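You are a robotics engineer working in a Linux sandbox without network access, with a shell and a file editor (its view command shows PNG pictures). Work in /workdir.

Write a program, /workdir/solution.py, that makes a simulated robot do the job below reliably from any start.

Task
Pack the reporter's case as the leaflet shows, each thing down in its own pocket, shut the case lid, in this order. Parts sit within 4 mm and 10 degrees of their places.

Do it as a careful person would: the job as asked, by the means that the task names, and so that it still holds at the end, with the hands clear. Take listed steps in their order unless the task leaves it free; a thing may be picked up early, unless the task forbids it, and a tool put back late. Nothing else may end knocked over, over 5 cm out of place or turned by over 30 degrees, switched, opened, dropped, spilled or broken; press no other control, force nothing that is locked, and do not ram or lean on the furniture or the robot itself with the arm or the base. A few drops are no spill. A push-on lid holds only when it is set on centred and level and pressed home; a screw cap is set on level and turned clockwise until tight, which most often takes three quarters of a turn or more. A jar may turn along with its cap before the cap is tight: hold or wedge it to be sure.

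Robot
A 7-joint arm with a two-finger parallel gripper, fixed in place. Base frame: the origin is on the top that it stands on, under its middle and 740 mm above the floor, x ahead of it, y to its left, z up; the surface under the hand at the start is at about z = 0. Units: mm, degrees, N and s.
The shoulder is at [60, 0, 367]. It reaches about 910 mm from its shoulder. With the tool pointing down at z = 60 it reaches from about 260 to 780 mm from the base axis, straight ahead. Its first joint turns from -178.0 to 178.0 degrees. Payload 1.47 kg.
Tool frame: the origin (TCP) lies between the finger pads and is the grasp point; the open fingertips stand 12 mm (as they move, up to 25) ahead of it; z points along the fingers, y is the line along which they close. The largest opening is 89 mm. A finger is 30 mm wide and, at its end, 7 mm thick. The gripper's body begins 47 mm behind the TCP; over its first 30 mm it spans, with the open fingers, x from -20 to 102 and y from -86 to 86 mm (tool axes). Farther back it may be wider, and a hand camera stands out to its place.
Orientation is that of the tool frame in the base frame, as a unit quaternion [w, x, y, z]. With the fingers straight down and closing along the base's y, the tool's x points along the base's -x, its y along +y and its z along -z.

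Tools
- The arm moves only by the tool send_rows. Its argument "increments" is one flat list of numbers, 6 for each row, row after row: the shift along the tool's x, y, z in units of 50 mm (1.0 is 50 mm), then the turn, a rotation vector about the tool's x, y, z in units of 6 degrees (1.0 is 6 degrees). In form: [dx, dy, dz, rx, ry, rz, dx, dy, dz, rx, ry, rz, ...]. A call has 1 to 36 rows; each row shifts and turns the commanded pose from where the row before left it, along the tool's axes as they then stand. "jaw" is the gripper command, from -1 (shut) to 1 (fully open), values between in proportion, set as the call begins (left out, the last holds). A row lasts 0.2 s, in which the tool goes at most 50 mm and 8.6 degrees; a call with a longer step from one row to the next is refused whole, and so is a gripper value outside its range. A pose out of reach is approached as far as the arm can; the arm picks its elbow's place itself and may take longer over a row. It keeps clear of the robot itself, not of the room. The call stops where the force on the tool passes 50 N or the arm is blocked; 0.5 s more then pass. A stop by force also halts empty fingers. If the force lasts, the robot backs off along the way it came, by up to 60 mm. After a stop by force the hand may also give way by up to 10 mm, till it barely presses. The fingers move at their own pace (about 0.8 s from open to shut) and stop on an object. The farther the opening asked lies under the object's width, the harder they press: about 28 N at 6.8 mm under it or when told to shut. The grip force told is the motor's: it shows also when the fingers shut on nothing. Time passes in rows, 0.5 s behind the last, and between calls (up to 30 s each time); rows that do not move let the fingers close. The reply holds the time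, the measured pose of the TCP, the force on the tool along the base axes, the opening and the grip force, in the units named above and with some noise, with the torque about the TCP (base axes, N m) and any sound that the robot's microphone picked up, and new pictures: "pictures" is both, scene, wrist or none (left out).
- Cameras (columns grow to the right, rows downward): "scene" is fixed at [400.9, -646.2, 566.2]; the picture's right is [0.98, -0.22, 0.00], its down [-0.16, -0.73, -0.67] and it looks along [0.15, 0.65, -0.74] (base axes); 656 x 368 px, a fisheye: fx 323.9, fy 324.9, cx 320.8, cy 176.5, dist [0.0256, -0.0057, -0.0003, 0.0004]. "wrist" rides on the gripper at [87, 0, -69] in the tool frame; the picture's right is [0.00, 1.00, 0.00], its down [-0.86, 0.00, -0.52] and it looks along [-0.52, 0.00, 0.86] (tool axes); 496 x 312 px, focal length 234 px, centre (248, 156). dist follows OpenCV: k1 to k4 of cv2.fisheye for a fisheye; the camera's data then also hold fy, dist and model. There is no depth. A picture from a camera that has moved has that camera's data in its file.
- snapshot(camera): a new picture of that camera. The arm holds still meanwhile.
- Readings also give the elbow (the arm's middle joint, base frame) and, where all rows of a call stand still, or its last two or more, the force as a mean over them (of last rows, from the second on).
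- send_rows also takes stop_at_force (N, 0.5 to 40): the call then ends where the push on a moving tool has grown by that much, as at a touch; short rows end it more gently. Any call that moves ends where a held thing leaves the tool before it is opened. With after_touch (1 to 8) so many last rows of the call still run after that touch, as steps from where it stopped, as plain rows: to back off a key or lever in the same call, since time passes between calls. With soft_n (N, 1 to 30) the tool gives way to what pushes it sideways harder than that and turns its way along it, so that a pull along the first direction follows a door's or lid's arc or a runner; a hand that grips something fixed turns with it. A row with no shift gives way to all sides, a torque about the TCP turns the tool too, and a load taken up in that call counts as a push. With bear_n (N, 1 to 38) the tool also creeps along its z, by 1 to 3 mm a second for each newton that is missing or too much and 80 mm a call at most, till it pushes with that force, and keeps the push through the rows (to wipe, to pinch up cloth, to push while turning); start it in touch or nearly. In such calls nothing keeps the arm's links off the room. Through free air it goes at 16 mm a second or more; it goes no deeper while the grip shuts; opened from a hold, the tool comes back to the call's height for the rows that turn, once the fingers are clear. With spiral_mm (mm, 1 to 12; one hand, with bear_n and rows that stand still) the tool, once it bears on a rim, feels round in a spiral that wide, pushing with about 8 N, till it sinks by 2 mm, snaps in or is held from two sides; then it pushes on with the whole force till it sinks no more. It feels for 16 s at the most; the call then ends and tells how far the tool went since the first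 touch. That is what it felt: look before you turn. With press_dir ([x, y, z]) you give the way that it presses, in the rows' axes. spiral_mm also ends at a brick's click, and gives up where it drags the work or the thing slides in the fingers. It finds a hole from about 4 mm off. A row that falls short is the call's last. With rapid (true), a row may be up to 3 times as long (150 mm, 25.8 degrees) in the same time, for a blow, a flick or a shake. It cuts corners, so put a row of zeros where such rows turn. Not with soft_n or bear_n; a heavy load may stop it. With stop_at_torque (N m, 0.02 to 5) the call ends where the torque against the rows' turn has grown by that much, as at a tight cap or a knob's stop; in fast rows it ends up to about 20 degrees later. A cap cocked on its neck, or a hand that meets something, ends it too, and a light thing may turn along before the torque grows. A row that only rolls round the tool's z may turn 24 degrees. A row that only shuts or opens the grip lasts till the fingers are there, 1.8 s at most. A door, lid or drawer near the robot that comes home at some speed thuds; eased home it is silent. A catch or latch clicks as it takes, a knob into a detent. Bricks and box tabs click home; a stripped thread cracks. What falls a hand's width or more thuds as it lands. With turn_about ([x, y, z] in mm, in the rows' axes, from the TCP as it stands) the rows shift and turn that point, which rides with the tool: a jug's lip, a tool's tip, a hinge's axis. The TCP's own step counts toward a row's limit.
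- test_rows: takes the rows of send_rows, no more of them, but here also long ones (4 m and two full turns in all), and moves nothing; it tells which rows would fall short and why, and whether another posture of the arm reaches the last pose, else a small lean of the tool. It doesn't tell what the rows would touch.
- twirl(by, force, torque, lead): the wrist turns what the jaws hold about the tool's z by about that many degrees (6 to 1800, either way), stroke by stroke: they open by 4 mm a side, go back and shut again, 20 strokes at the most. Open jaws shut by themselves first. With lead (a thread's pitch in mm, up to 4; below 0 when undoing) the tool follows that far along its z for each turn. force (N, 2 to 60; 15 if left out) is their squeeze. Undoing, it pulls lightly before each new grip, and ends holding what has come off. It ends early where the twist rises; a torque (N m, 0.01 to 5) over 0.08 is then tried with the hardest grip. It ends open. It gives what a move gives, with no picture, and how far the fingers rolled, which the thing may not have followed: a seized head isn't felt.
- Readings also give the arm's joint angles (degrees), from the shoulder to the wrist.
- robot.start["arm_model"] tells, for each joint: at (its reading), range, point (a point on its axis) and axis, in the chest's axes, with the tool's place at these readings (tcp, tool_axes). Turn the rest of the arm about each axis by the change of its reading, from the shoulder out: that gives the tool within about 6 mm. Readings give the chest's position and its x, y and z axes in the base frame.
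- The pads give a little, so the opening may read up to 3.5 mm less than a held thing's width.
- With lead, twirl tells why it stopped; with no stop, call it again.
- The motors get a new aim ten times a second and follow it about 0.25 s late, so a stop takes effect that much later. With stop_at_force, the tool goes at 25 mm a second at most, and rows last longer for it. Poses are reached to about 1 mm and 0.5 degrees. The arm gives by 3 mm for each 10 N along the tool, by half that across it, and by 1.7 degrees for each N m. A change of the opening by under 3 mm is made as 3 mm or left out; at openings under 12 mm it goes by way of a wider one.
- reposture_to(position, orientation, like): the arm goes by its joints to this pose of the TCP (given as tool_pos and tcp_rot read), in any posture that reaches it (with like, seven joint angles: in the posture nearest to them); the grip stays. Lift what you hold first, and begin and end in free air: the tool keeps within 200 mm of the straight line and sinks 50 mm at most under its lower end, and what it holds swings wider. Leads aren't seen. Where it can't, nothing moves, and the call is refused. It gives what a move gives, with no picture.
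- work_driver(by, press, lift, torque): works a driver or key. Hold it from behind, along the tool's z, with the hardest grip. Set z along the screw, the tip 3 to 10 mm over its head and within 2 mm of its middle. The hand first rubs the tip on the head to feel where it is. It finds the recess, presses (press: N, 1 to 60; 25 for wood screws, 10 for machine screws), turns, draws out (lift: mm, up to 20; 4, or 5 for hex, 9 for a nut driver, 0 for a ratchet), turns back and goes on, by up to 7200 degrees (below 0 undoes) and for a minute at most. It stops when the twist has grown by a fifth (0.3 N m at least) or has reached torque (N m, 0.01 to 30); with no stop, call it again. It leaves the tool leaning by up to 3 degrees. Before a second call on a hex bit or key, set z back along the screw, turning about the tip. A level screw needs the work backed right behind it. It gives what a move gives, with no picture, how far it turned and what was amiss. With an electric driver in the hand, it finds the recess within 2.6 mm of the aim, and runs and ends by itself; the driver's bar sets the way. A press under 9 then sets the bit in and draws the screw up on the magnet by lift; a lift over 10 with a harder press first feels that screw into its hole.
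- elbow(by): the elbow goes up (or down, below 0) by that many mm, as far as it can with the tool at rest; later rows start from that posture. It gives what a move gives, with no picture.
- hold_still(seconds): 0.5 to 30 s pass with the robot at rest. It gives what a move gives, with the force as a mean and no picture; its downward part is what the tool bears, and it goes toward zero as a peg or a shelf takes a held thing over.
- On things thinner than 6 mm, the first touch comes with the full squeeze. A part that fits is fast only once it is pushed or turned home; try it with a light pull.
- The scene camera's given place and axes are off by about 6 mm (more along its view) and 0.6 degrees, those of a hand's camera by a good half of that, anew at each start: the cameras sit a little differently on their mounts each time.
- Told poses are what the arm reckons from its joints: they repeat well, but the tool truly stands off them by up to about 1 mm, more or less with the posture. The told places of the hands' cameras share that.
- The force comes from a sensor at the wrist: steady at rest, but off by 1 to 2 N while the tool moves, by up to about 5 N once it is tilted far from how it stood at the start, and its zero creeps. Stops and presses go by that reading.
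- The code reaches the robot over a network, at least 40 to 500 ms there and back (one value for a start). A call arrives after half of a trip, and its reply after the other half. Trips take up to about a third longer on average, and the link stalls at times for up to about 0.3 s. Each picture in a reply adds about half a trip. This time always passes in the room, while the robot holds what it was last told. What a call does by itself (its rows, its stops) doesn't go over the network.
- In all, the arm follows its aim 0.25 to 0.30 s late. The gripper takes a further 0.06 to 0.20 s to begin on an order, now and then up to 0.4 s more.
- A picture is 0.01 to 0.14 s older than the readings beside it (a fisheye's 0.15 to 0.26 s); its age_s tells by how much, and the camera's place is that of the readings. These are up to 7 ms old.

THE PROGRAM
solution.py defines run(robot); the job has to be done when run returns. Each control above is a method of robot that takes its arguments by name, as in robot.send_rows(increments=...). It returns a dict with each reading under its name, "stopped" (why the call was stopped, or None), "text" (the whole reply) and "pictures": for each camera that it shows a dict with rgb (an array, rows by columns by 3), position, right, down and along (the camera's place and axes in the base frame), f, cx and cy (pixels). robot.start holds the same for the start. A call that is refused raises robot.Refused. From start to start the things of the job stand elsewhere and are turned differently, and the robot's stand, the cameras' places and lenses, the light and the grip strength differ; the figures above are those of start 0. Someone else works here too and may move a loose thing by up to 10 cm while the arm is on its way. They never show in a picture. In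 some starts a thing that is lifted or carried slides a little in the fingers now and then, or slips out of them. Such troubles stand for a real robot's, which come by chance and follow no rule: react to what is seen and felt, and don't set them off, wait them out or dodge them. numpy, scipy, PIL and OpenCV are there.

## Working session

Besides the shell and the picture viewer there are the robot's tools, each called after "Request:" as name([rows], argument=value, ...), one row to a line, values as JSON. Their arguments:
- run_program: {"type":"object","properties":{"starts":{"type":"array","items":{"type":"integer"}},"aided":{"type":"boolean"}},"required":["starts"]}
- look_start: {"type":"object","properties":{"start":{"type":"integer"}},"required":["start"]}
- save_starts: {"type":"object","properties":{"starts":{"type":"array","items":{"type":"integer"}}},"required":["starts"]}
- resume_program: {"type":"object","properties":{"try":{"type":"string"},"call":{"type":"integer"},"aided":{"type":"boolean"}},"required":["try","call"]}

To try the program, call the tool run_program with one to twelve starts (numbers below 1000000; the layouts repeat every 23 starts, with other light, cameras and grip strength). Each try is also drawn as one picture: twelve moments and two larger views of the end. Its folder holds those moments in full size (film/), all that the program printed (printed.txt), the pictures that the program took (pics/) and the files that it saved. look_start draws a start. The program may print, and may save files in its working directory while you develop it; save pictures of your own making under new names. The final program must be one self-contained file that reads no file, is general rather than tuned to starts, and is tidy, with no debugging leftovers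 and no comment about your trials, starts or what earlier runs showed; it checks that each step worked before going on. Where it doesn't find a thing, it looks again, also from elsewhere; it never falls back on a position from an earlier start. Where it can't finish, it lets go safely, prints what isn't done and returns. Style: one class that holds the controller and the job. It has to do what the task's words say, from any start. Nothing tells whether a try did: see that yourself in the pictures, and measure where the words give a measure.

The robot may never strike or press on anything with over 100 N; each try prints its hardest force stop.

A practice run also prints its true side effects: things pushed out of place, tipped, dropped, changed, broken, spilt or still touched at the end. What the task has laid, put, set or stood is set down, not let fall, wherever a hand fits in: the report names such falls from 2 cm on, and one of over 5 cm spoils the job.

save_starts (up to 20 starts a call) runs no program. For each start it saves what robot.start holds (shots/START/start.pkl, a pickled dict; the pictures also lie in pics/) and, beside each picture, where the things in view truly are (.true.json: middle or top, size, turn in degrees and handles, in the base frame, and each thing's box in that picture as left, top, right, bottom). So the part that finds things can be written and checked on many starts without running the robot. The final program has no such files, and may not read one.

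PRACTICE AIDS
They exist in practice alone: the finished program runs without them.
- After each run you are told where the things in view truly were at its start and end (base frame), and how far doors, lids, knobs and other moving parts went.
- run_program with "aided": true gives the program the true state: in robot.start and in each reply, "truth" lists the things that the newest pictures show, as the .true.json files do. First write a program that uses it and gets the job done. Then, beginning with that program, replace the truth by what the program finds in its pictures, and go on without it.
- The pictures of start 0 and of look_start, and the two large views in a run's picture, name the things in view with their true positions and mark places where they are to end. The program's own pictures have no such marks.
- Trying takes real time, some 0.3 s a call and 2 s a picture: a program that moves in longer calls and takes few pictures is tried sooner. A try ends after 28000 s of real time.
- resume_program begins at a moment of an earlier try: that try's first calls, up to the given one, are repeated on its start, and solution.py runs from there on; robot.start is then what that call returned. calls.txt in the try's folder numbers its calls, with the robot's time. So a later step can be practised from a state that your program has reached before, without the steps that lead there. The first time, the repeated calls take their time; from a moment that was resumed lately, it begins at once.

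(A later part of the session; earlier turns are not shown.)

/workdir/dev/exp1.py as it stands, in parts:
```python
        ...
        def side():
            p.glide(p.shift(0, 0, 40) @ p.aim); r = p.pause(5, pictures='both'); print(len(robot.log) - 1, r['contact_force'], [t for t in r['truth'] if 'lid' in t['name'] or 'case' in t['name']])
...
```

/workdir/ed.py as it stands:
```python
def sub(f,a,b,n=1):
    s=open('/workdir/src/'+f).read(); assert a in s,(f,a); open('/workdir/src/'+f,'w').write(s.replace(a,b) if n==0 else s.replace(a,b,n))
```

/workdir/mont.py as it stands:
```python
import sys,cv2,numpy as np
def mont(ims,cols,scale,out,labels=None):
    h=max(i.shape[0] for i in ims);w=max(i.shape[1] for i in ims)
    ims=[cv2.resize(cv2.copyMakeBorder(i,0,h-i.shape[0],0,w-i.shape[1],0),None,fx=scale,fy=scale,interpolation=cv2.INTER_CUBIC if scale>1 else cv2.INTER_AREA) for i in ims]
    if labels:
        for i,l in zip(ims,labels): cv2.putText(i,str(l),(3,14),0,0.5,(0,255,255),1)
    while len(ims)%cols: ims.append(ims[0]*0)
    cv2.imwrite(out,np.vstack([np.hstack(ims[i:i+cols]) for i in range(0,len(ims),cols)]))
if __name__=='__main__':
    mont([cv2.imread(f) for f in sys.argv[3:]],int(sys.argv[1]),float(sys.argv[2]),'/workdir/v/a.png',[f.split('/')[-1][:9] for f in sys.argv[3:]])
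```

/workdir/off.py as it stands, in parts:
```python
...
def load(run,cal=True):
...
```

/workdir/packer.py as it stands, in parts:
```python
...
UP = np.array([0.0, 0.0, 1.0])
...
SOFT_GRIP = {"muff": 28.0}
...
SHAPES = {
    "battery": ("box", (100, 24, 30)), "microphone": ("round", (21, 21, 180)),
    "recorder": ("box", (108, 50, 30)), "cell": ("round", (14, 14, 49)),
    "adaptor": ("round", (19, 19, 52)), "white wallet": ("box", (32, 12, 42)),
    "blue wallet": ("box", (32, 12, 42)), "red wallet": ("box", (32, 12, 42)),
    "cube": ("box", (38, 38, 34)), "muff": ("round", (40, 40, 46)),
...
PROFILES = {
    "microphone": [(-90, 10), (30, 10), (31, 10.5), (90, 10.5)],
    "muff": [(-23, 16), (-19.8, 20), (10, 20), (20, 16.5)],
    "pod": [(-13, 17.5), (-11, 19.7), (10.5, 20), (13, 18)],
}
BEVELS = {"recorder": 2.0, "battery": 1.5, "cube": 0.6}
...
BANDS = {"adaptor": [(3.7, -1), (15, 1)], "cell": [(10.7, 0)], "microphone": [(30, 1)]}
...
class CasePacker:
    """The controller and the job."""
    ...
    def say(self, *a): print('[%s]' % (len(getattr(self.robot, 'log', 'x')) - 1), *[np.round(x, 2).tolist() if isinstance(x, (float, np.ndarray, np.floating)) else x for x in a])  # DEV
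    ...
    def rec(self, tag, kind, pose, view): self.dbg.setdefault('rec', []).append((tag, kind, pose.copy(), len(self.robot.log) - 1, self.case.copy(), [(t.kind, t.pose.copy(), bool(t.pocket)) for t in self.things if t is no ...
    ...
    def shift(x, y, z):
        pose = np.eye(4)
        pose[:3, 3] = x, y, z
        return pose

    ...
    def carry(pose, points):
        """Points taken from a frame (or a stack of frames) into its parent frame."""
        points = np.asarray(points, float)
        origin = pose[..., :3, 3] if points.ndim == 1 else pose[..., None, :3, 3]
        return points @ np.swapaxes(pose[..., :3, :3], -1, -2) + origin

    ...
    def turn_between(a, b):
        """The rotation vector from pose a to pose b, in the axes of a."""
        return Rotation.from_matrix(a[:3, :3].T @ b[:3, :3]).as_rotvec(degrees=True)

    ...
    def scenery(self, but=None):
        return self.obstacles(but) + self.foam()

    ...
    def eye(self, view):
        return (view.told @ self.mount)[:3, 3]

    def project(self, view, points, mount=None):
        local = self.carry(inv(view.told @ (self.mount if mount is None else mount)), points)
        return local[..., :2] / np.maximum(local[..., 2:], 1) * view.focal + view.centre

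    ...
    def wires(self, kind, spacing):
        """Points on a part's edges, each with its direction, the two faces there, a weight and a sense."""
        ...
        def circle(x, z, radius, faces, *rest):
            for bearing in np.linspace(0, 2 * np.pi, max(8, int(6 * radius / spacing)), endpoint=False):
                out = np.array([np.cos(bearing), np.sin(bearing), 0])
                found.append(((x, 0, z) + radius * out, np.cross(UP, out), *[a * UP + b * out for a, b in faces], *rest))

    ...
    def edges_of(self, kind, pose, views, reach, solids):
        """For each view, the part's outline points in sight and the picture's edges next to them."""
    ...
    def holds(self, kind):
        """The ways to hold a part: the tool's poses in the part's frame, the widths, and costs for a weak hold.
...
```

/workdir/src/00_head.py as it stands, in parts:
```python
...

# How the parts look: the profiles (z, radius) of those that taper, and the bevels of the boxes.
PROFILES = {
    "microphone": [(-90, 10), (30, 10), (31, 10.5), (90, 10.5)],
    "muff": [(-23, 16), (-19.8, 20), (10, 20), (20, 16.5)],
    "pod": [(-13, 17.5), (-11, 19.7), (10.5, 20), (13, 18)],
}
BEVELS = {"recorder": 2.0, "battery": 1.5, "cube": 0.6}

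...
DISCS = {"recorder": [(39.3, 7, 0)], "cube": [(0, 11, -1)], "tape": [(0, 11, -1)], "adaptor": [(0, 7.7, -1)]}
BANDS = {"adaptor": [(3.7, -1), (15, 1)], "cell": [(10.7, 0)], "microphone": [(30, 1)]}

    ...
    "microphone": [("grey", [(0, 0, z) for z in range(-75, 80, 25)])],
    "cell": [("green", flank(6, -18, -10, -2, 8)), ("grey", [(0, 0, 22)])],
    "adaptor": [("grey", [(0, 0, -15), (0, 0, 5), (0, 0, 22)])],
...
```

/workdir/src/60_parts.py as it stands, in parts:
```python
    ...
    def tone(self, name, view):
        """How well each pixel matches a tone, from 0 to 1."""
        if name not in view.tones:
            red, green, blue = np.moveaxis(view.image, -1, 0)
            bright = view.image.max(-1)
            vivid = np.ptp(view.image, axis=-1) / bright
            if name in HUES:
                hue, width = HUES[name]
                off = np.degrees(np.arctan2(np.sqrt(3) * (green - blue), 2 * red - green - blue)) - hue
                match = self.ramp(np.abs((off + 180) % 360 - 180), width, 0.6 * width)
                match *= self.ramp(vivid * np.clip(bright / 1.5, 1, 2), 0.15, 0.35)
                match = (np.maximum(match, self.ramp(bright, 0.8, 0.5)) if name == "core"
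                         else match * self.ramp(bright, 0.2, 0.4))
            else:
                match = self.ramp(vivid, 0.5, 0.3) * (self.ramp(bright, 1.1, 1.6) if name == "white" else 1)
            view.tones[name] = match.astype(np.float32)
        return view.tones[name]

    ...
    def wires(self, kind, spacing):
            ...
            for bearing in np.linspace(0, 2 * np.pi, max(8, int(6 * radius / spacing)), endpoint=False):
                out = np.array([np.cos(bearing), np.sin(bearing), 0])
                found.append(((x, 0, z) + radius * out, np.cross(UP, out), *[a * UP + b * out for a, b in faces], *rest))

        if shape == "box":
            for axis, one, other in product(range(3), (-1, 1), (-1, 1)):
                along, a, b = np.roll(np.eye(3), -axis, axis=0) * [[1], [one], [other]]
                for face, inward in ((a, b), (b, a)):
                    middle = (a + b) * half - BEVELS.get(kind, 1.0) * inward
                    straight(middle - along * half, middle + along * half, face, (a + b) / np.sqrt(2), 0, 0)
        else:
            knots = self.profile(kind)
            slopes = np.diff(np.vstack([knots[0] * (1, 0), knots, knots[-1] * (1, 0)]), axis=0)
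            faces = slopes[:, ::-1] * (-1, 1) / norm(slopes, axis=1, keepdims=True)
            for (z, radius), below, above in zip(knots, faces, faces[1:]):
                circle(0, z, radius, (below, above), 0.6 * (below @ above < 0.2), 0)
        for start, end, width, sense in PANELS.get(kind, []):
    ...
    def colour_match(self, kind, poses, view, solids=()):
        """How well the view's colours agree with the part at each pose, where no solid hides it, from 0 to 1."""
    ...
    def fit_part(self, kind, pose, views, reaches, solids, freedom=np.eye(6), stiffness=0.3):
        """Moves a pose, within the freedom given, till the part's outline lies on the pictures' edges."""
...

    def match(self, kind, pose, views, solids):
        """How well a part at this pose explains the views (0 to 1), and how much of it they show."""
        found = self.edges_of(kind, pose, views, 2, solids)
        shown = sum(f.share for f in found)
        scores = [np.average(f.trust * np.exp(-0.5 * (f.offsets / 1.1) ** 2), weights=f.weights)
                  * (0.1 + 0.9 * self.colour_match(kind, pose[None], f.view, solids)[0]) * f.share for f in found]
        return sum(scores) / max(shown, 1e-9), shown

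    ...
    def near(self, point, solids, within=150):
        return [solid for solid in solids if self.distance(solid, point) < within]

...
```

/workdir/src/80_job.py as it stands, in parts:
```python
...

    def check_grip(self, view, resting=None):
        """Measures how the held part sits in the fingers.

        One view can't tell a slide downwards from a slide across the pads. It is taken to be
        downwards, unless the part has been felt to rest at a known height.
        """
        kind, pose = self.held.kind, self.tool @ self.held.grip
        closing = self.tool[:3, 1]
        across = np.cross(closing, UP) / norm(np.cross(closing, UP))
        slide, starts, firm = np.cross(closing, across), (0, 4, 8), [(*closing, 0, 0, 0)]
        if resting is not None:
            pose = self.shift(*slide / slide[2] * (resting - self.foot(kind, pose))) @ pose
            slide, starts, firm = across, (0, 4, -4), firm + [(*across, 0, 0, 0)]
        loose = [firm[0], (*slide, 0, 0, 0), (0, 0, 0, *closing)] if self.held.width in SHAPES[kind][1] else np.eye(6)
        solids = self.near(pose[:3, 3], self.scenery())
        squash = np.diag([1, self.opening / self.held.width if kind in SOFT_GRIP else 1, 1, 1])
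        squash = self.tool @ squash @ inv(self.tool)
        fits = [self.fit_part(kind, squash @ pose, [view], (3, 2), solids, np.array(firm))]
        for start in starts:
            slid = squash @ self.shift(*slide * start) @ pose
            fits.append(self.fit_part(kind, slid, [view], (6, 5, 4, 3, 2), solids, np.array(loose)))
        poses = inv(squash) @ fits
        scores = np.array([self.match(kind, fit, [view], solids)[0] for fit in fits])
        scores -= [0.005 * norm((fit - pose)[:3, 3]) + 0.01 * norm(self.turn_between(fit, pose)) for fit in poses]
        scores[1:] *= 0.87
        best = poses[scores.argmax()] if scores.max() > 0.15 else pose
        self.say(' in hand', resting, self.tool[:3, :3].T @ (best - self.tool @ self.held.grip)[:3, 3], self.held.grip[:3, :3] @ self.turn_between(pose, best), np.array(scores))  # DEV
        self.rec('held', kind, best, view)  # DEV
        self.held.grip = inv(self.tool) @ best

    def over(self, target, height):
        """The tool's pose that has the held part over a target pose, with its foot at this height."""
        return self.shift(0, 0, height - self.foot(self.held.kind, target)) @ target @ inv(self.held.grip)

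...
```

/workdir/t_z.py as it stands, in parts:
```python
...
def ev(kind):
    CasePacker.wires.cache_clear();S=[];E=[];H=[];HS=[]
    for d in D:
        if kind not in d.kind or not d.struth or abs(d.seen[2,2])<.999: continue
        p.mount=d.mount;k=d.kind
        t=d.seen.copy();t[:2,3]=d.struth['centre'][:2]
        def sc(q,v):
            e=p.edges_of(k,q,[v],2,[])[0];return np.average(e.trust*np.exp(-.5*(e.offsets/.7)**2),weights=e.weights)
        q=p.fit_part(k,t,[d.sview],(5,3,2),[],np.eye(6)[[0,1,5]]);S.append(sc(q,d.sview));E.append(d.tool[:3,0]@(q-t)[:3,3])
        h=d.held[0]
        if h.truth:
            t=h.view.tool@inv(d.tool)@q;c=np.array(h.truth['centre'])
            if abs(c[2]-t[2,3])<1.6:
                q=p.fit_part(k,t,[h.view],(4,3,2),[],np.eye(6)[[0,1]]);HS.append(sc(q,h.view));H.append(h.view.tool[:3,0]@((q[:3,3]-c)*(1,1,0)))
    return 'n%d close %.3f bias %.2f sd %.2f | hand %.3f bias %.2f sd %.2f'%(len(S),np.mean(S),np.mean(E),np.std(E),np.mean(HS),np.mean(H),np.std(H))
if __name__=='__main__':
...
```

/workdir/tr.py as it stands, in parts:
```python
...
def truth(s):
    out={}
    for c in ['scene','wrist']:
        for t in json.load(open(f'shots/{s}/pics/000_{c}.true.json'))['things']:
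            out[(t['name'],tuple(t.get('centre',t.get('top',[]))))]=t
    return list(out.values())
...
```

```bash
cd /workdir && cat > t_y.py <<'EOF'
from t_z import *
for b in (3.5,4,4.5): packer.BEVELS['battery']=b;print(b,ev('battery'))
for b in (3.5,): packer.BEVELS['recorder']=b;print(b,ev('recorder'))
for top in (23.5,22.5):
  for bot in (-25.3,-24.5,-23.7):
    for r in (7,6.7):
        packer.PROFILES['cell']=[(bot,r),(top,r)];packer.BANDS['cell']=[(11,0)];print('cell',top,bot,r,ev('cell'))
for top in (26,25.3):
  for bot in (-26,-25):
    for r in (9.5,9.2):
        packer.PROFILES['adaptor']=[(bot,r),(top,r)];print('ada',top,bot,r,ev('adaptor'))
EOF
OMP_NUM_THREADS=1 python3 t_y.py 2>&1 | grep -v -i warn
```

```text
3.5 n12 close 0.723 bias -0.48 sd 0.50 | hand 0.768 bias -0.09 sd 0.23
4 n12 close 0.682 bias -0.44 sd 0.56 | hand 0.739 bias 0.19 sd 0.28
4.5 n12 close 0.647 bias -0.30 sd 0.66 | hand 0.690 bias 0.24 sd 0.68
3.5 n12 close 0.803 bias 0.11 sd 0.50 | hand 0.741 bias -0.08 sd 0.43
cell 23.5 -25.3 7 n41 close 0.695 bias -0.38 sd 0.33 | hand 0.718 bias -0.91 sd 0.66
cell 23.5 -25.3 6.7 n41 close 0.712 bias -0.38 sd 0.31 | hand 0.689 bias -0.77 sd 0.59
cell 23.5 -24.5 7 n41 close 0.715 bias -0.33 sd 0.30 | hand 0.769 bias -0.64 sd 0.48
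cell 23.5 -24.5 6.7 n41 close 0.720 bias -0.27 sd 0.28 | hand 0.697 bias -0.49 sd 0.51
cell 23.5 -23.7 7 n41 close 0.721 bias -0.23 sd 0.26 | hand 0.762 bias -0.37 sd 0.43
cell 23.5 -23.7 6.7 n41 close 0.715 bias -0.15 sd 0.27 | hand 0.651 bias -0.22 sd 0.48
cell 22.5 -25.3 7 n41 close 0.715 bias -0.78 sd 0.36 | hand 0.694 bias -1.17 sd 0.50
cell 22.5 -25.3 6.7 n41 close 0.707 bias -0.67 sd 0.33 | hand 0.659 bias -0.78 sd 0.51
cell 22.5 -24.5 7 n41 close 0.724 bias -0.66 sd 0.29 | hand 0.727 bias -0.73 sd 0.41
cell 22.5 -24.5 6.7 n41 close 0.703 bias -0.54 sd 0.31 | hand 0.673 bias -0.51 sd 0.44
cell 22.5 -23.7 7 n41 close 0.720 bias -0.56 sd 0.28 | hand 0.710 bias -0.44 sd 0.40
cell 22.5 -23.7 6.7 n41 close 0.691 bias -0.47 sd 0.31 | hand 0.630 bias -0.30 sd 0.46
ada 26 -26 9.5 n30 close 0.673 bias -0.15 sd 0.35 | hand 0.657 bias -0.36 sd 0.52
ada 26 -26 9.2 n30 close 0.674 bias -0.15 sd 0.34 | hand 0.652 bias -0.30 sd 0.49
ada 26 -25 9.5 n30 close 0.679 bias -0.12 sd 0.35 | hand 0.687 bias -0.28 sd 0.49
ada 26 -25 9.2 n30 close 0.674 bias -0.11 sd 0.36 | hand 0.662 bias -0.22 sd 0.49
ada 25.3 -26 9.5 n30 close 0.691 bias -0.23 sd 0.38 | hand 0.655 bias -0.35 sd 0.58
ada 25.3 -26 9.2 n30 close 0.673 bias -0.22 sd 0.38 | hand 0.635 bias -0.30 sd 0.55
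ada 25.3 -25 9.5 n30 close 0.697 bias -0.21 sd 0.38 | hand 0.686 bias -0.27 sd 0.53
ada 25.3 -25 9.2 n30 close 0.674 bias -0.17 sd 0.40 | hand 0.646 bias -0.20 sd 0.53
```

```bash
cd /workdir && python3 - <<'EOF'
from ed import sub
sub('00_head.py','BEVELS = {"recorder": 2.0, "battery": 1.5, "cube": 0.6}','BEVELS = {"recorder": 2.8, "battery": 3.2}')
sub('60_parts.py','BEVELS.get(kind, 1.0)','BEVELS.get(kind, 1.2)')
sub('00_head.py','''    "muff": [(-23, 16)''','''    "cell": [(-23.9, 7), (23.6, 7)],
    "adaptor": [(-25.2, 9.5), (25.6, 9.5)],
    "muff": [(-23, 16)''')
sub('00_head.py','"cell": [(10.7, 0)]','"cell": [(11.1, 0)]')
sub('00_head.py','the profiles (z, radius) of those that taper','the profiles (z, radius) of the round ones')
sub('00_head.py','("grey", [(0, 0, 22)])],','("bare", [(0, 0, 22)])],')
sub('60_parts.py','''        if name not in view.tones:
''','''        if name == "bare":
            return 1 - self.tone("green", view)
        if name not in view.tones:
''')
EOF
awk '{d=$2-t; t=$2; if (d>9) printf "%s:%.0f ", $1, d; if (d>4.5) s+=d-2.5} END {print "sum",s}' runs/013_start15/calls.txt; awk '{d=$2-t; t=$2; if (d>4.5) s+=d-2.5} END {print "sum",s}' runs/013_start13/calls.txt; ls runs/013_start15/pics | sort -n | sed 's/_wrist.png//' | head -150 | tr '\n' ' '
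```

```text
33:33 69:12 178:14 sum 279.6
sum 937.9
000_scene.json 000_scene.png 000_wrist.json 000 003_wrist.json 003 006_wrist.json 006 009_wrist.json 009 013_wrist.json 013 016_wrist.json 016 018_wrist.json 018 021_wrist.json 021 024_wrist.json 024 027_wrist.json 027 029_wrist.json 029 032_wrist.json 032 035_wrist.json 035 037_wrist.json 037 040_wrist.json 040 042_wrist.json 042 046_wrist.json 046 048_wrist.json 048 051_wrist.json 051 053_wrist.json 053 056_wrist.json 056 058_wrist.json 058 061_wrist.json 061 063_wrist.json 063 066_wrist.json 066 068_wrist.json 068 071_wrist.json 071 073_wrist.json 073 076_wrist.json 076 078_wrist.json 078 080_wrist.json 080 083_wrist.json 083 085_wrist.json 085 087_wrist.json 087 092_wrist.json 092 099_wrist.json 099 103_wrist.json 103 107_wrist.json 107 112_wrist.json 112 116_wrist.json 116 123_wrist.json 123 126_wrist.json 126 133_wrist.json 133 139_wrist.json 139 142_wrist.json 142 151_wrist.json 151 154_wrist.json 154 158_wrist.json 158 163_wrist.json 163 166_wrist.json 166 173_wrist.json 173 179_wrist.json 179 182_wrist.json 182 189_wrist.json 189 194_wrist.json 194 199_wrist.json 199 206_wrist.json 206 212_wrist.json 212 217_wrist.json 217 223_wrist.json 223 229_wrist.json 229 232_wrist.json 232 239_wrist.json 239 242_wrist.json 242 244_wrist.json 244 246_wrist.json 246 248_wrist.json 248 251_wrist.json 251 259_wrist.json 259 261_wrist.json 261 263_wrist.json 263 265_wrist.json 265 267_wrist.json 267 271_wrist.json 271 
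```

View /workdir/runs/013_start15/film.png

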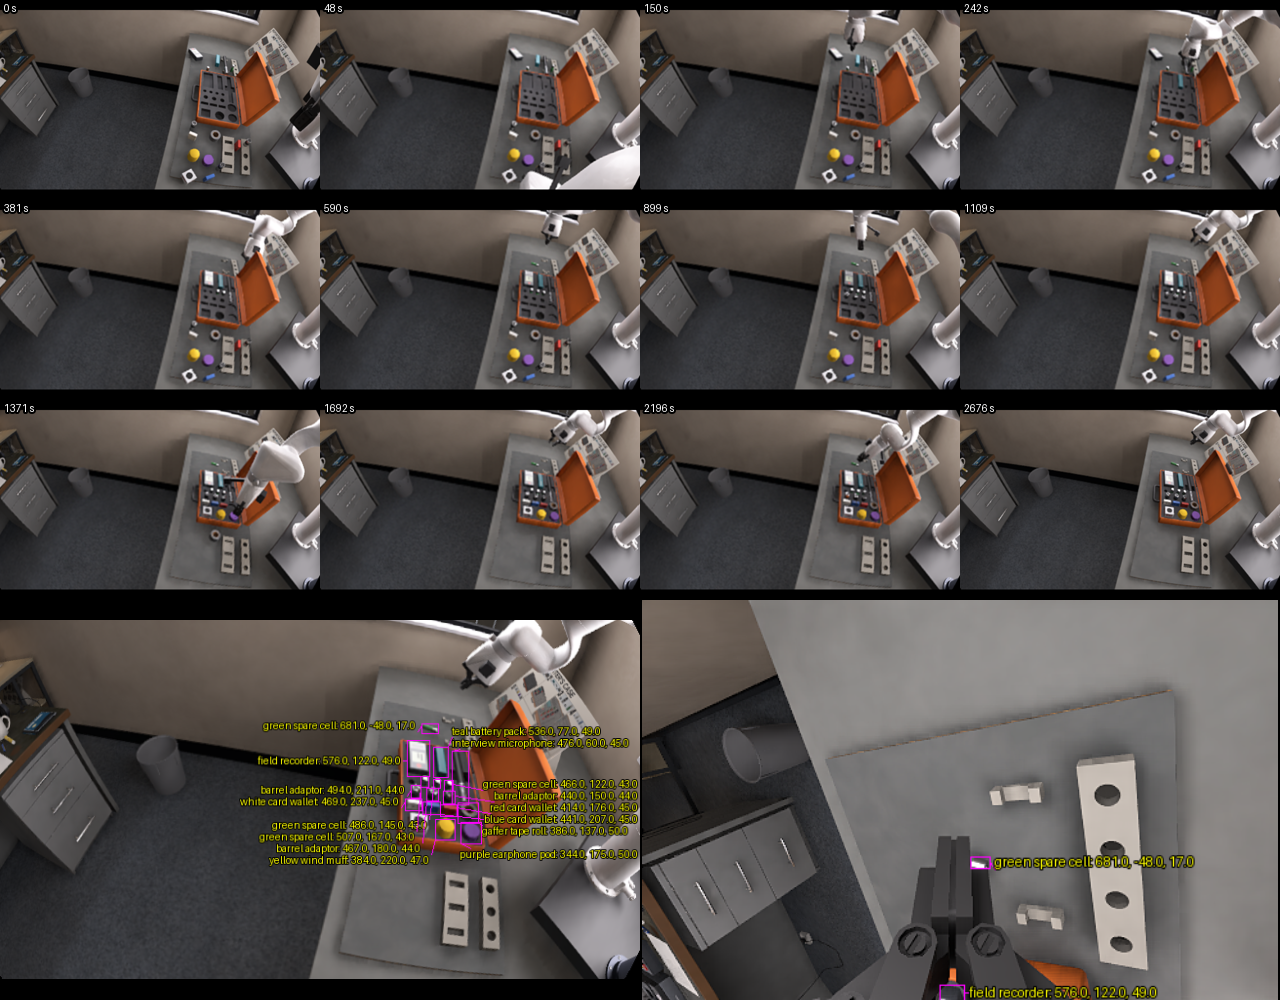

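```bash
cd /workdir && python3 mont.py 5 0.64 $(for i in 123 126 133 139 142 151 154 158 163 217 223 229 232 239 251 259 $(seq 271 330); do f=runs/013_start15/pics/${i}_wrist.png; [ -f $f ] && echo $f; done | head -25)
```

```text
(no output)
```

View /workdir/v/a.png

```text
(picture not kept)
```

```bash
cd /workdir && python3 - <<'EOF'
from ed import sub
sub('60_parts.py','''    def match(self, kind, pose, views, solids):
        """How well a part at this pose explains the views (0 to 1), and how much of it they show."""''','''    def match(self, kind, pose, views, solids, colour=0.9):
        """How well a part at this pose explains the views (0 to 1), and how much of it they show.

        The edges always count, the colours by the share given.
        """''')
sub('60_parts.py','''                  * (0.1 + 0.9 * self.colour_match(kind, pose[None], f.view, solids)[0]) * f.share for f in found]''',
'''                  * (1 - colour + colour * self.colour_match(kind, pose[None], f.view, solids)[0]) * f.share
                  for f in found]''')
s=open('src/80_job.py').read()
a=s.index('    def check_grip(');b=s.index('    def over(')
s=s[:a]+'''    def check_grip(self, view, stops=()):
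        """Measures how the held part sits in the fingers: as it was taken, slid down, or off to one side.

        One view hardly tells the last two apart. After a touch, the heights that can stop the part help.
        """
        kind, pose, closing = self.held.kind, self.tool @ self.held.grip, self.tool[:3, 1]
        across = np.cross(closing, UP) / norm(np.cross(closing, UP))
        down = np.cross(closing, across)
        level = np.array([(*closing, 0, 0, 0), (*across, 0, 0, 0)])
        sliding = np.array([level[0], (*down, 0, 0, 0), (0, 0, 0, *closing)])
        if self.held.width not in SHAPES[kind][1]:
            sliding = np.eye(6)
        starts = [(0 * down, level * [[1], [0.05]], (3, 2))]
        starts += [(way * down, sliding, (5, 4, 3, 2, 2)) for way in (0, 4, 8)]
        starts += [(way * across, level, (5, 3, 2)) for way in (0, -5, 5)]
        squash = np.diag([1, self.opening / self.held.width if kind in SOFT_GRIP else 1, 1, 1])
        squash, solids = self.tool @ squash @ inv(self.tool), self.near(pose[:3, 3], self.scenery())
        fits = [self.fit_part(kind, squash @ self.shift(*way) @ pose, [view], reaches, solids, freedom)
                for way, freedom, reaches in starts]
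        scores = np.array([self.match(kind, fit, [view], solids, colour=0)[0] for fit in fits])
        fits = inv(squash) @ fits
        for i, fit in enumerate(fits):
            way, foot = (fit - pose)[:3, 3], self.foot(kind, fit)
            unfelt = max(0, min([abs(foot - stop) for stop in stops], default=0) - 2)
            scores[i] -= (0.06 * (i > 0) + 0.02 * max(abs(way @ across), way[2]) + 0.04 * min(unfelt, 3)
                          + 0.012 * norm(self.turn_between(fit, pose)))
        best = fits[scores.argmax()] if scores.max() > 0.25 else pose
        self.say(' in hand', stops, self.tool[:3, :3].T @ (best - pose)[:3, 3], self.held.grip[:3, :3] @ self.turn_between(pose, best), scores)  # DEV
        self.rec('held', kind, best, view)  # DEV
        self.held.grip = inv(self.tool) @ best

'''+s[b:]
open('src/80_job.py','w').write(s)
EOF
cat > t_grip.py <<'EOF'
from off import *
import collections,sys
from multiprocessing import Pool
D=pickle.load(open('v/holds.pkl','rb'))
p,_,_=load('runs/013_start5');p.say=lambda *a:p.dbg.__setitem__('s',a);p.rec=lambda *a:0
def one(j):
    d=D[j];h=d.held[0];out=[]
    if not h.truth: return out
    p.mount,p.board,p.case=d.mount,d.board,h.case;k=d.kind
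    q=d.seen.copy()
    if abs(q[2,2])>.9999:
        if k=='muff': q[2,3]=33
        q=p.fit_part(k,q,[d.sview],(5,3,2),[],np.eye(6)[[0,1,5]])
    g=inv(d.tool)@q;g[1,3]=0;c=(inv(h.view.tool)@[*h.truth['centre'],1])[:3]
    askew=k in('battery','recorder') and abs(g[1,1])<.995
    if askew: return out
    p.things=[Record(kind=a,pose=b,pocket=c_) for a,b,c_ in h.things];p.tool,p.opening=h.view.tool,h.view.opening
    slid=norm((g[:3,3]-c)[[0,2]])>2
    for tag,off in (('real' if slid else 'none',(0,0,0)),('s2',(0,0,2)),('s5',(0,0,5)),('s9',(0,0,9)))[:1 if slid else 4 if j%3==0 else 1]:
        p.held=Record(kind=k,grip=inv(p.tool)@p.shift(*off)@p.tool@g,width=min(SHAPES[k][1],key=lambda w:abs(w-p.opening)) if k!='muff' else 40)
        p.check_grip(h.view);e=p.held.grip[:3,3]-c;ew=p.tool[:3,:3]@e;ax=np.cross(p.tool[:3,1],UP)
        out.append((tag,k,d.run,h.view.i,ew@ax,ew[2],norm(p.turn_between(g,p.held.grip)),(p.tool[:3,:3]@(g[:3,3]-c))@ax,p.dbg['s'][-1].round(2)))
    return out
if __name__=='__main__':
    with Pool(2) as P: R=sum(P.map(one,range(len(D))),[])
    for tag in ('none','real','s2','s5','s9'):
        A=np.array([r[4:8] for r in R if r[0]==tag]);print(tag,len(A),'rms x,z,turn,nominal x',np.sqrt((A**2).mean(0)).round(2),'n>1.2:',(abs(A[:,0])>1.2).sum())
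        for r in [r for r in R if r[0]==tag and (abs(r[4])>1.4 or abs(r[5])>2.4 or r[6]>2)][:7]: print('   ',*r[1:4],np.round(r[4:8],1),r[8])
EOF
OMP_NUM_THREADS=1 python3 t_grip.py
```

```text
none 190 rms x,z,turn,nominal x [0.51 0.51 0.37 0.51] n>1.2: 3
    battery 011_start0 98 [ 0.6 -2.1  2.2  0.6] [0.82 0.85 0.75 0.68 0.8  0.8  0.8 ]
    microphone 011_start0 112 [-2.6  1.3  0.  -0.5] [0.63 0.68 0.68 0.48 0.58 0.68 0.36]
    microphone 013_start4 58 [-0.2  1.   2.4 -0.2] [0.66 0.74 0.74 0.52 0.61 0.61 0.16]
real 3 rms x,z,turn,nominal x [0.54 1.91 0.15 3.99] n>1.2: 0
    red wallet 011_start0 287 [ 0.6 -3.2  0.   0.6] [0.67 0.62 0.54 0.57 0.59 0.48 0.49]
s2 64 rms x,z,turn,nominal x [0.64 0.73 0.76 0.51] n>1.2: 3
    battery 011_start0 98 [ 0.6 -2.   2.1  0.6] [0.52 0.85 0.85 0.71 0.57 0.56 0.43]
    white wallet 011_start1 258 [-2.   1.8  0.   0.4] [0.76 0.82 0.82 0.82 0.82 0.82 0.49]
    cell 013_start4 117 [0.8 0.1 2.5 0.8] [0.49 0.76 0.66 0.51 0.69 0.68 0.37]
    microphone 013_start7 145 [-2.3  1.5  0.  -0.2] [0.64 0.76 0.76 0.52 0.77 0.77 0.47]
    red wallet 013_start8 230 [ 0.1 -0.3  2.4  0.1] [0.76 0.83 0.84 0.78 0.78 0.78 0.66]
s5 64 rms x,z,turn,nominal x [0.51 0.92 0.8  0.51] n>1.2: 1
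    battery 011_start0 98 [ 0.6 -2.   2.1  0.6] [0.43 0.85 0.85 0.85 0.37 0.36 0.21]
    cell 013_start4 117 [0.8 0.1 2.5 0.8] [0.49 0.57 0.75 0.66 0.56 0.41 0.37]
    microphone 013_start7 145 [-0.2  4.8  1.7 -0.2] [0.72 0.84 0.76 0.76 0.78 0.69 0.47]
    red wallet 013_start8 230 [ 0.1 -0.3  2.2  0.1] [0.73 0.66 0.83 0.84 0.63 0.61 0.62]
s9 64 rms x,z,turn,nominal x [0.51 0.89 0.99 0.51] n>1.2: 1
    battery 011_start0 98 [ 0.6 -2.   2.1  0.6] [0.39 0.5  0.85 0.85 0.33 0.29 0.12]
    battery 011_start12 96 [-0.1 -1.1  3.  -0.1] [0.37 0.51 0.74 0.74 0.31 0.37 0.2 ]
    battery 013_start2 42 [ 0.4 -0.6  2.4  0.4] [0.39 0.42 0.57 0.83 0.32 0.21 0.16]
    cell 013_start4 117 [0.8 0.1 2.5 0.8] [0.53 0.43 0.57 0.75 0.45 0.36 0.35]
    microphone 013_start7 145 [-0.2  4.8  1.7 -0.2] [0.61 0.8  0.85 0.76 0.55 0.43 0.43]
    red wallet 013_start8 230 [ 0.1 -0.2  2.6  0.1] [0.68 0.62 0.66 0.83 0.6  0.37 0.39]
```

```bash
cd /workdir && cat > t_y.py <<'EOF'
from t_z import *
from t_dbg import crop
def evm(show=False):
    CasePacker.wires.cache_clear();S=[];E=[];H=[];HS=[];ims=[]
    for d in D:
        if d.kind!='microphone' or not d.struth: continue
        p.mount=d.mount;k=d.kind
        t=d.seen.copy();t[:2,3]=d.struth['centre'][:2]
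        def sc(q,v):
            e=p.edges_of(k,q,[v],2,[])[0];return np.average(e.trust*np.exp(-.5*(e.offsets/.7)**2),weights=e.weights)
        q=p.fit_part(k,t,[d.sview],(5,3,2),[],np.eye(6)[[0,1,5]]);S.append(sc(q,d.sview));E.append(d.tool[:3,0]@(q-t)[:3,3])
        h=d.held[0]
        if h.truth:
            t=h.view.tool@inv(d.tool)@q;c=np.array(h.truth['centre'])
            q=p.fit_part(k,t,[h.view],(4,3,2),[],np.eye(6)[[0,1]]);HS.append(sc(q,h.view));H.append(h.view.tool[:3,0]@((q[:3,3]-c)*(1,1,0)))
            if show and len(ims)<3:
                im=cv2.resize(h.view.rgb[:,188:308,::-1],None,fx=3.5,fy=3.5,interpolation=cv2.INTER_CUBIC)
                for f in p.edges_of(k,q,[h.view],2,[]):
                    for a in (p.project(h.view,p.carry(q,f.points))+.5-(188,0))*3.5: cv2.circle(im,tuple(a.astype(int)),1,(0,255,0),-1)
                ims.append(im)
    if show: mont(ims,3,1,'v/a.png')
    return 'n%d close %.3f bias %.2f sd %.2f | hand %.3f bias %.2f sd %.2f'%(len(S),np.mean(S),np.mean(E),np.std(E),np.mean(HS),np.mean(H),np.std(H))
print(evm(True))
for r0 in (9.5,10,10.3,10.6):
    for r1 in (10,10.3,10.6):
        packer.PROFILES['microphone']=[(-90, r0), (30, r1), (31, 10.5), (90, 10.5)];print(r0,r1,evm())
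EOF
OMP_NUM_THREADS=1 python3 t_y.py 2>&1 | grep -v -i warn
```

```text
n11 close 0.695 bias 0.10 sd 0.32 | hand 0.624 bias 0.04 sd 0.51
9.5 10 n11 close 0.709 bias 0.08 sd 0.33 | hand 0.776 bias 0.04 sd 0.51
9.5 10.3 n11 close 0.718 bias 0.09 sd 0.33 | hand 0.785 bias -0.05 sd 0.39
9.5 10.6 n11 close 0.728 bias 0.10 sd 0.33 | hand 0.811 bias 0.04 sd 0.52
10 10 n11 close 0.695 bias 0.10 sd 0.32 | hand 0.624 bias 0.04 sd 0.51
10 10.3 n11 close 0.718 bias 0.09 sd 0.33 | hand 0.676 bias 0.04 sd 0.52
10 10.6 n11 close 0.709 bias 0.09 sd 0.33 | hand 0.696 bias 0.03 sd 0.52
10.3 10 n11 close 0.706 bias 0.09 sd 0.33 | hand 0.681 bias 0.03 sd 0.53
10.3 10.3 n11 close 0.721 bias 0.09 sd 0.33 | hand 0.742 bias 0.02 sd 0.53
10.3 10.6 n11 close 0.707 bias 0.09 sd 0.33 | hand 0.753 bias 0.02 sd 0.53
10.6 10 n11 close 0.694 bias 0.10 sd 0.33 | hand 0.681 bias 0.02 sd 0.52
10.6 10.3 n11 close 0.695 bias 0.09 sd 0.33 | hand 0.716 bias 0.02 sd 0.52
10.6 10.6 n11 close 0.672 bias 0.09 sd 0.33 | hand 0.691 bias 0.03 sd 0.52
```

```bash
cd /workdir && ls && wc -l src/* dev/*
```

```text
__pycache__
build.sh
cam.py
dev
ed.py
fitcase.py
mont.py
off.py
ortho.py
packer.py
pics
runs
shots
solution.py
src
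start0
sy.sh
t_avg.py
t_cal.py
t_case.py
t_crop.py
t_dbg.py
t_det.py
t_grip.py
t_h.py
t_hold.py
t_lay.py
t_plan.py
t_plan2.py
t_prof.py
t_rec.py
t_trk.py
t_x.py
t_y.py
t_z.py
tr.py
v
   164 src/00_head.py
   114 src/10_geom.py
   108 src/20_arm.py
   117 src/30_move.py
   133 src/40_see.py
   142 src/50_case.py
   394 src/60_parts.py
   168 src/70_plan.py
   348 src/80_job.py
     4 src/99_tail.py
    43 dev/base0.py
     9 dev/collect.py
    19 dev/common.py
    23 dev/exp1.py
    13 dev/exp2.py
    19 dev/full.py
  1818 total
```

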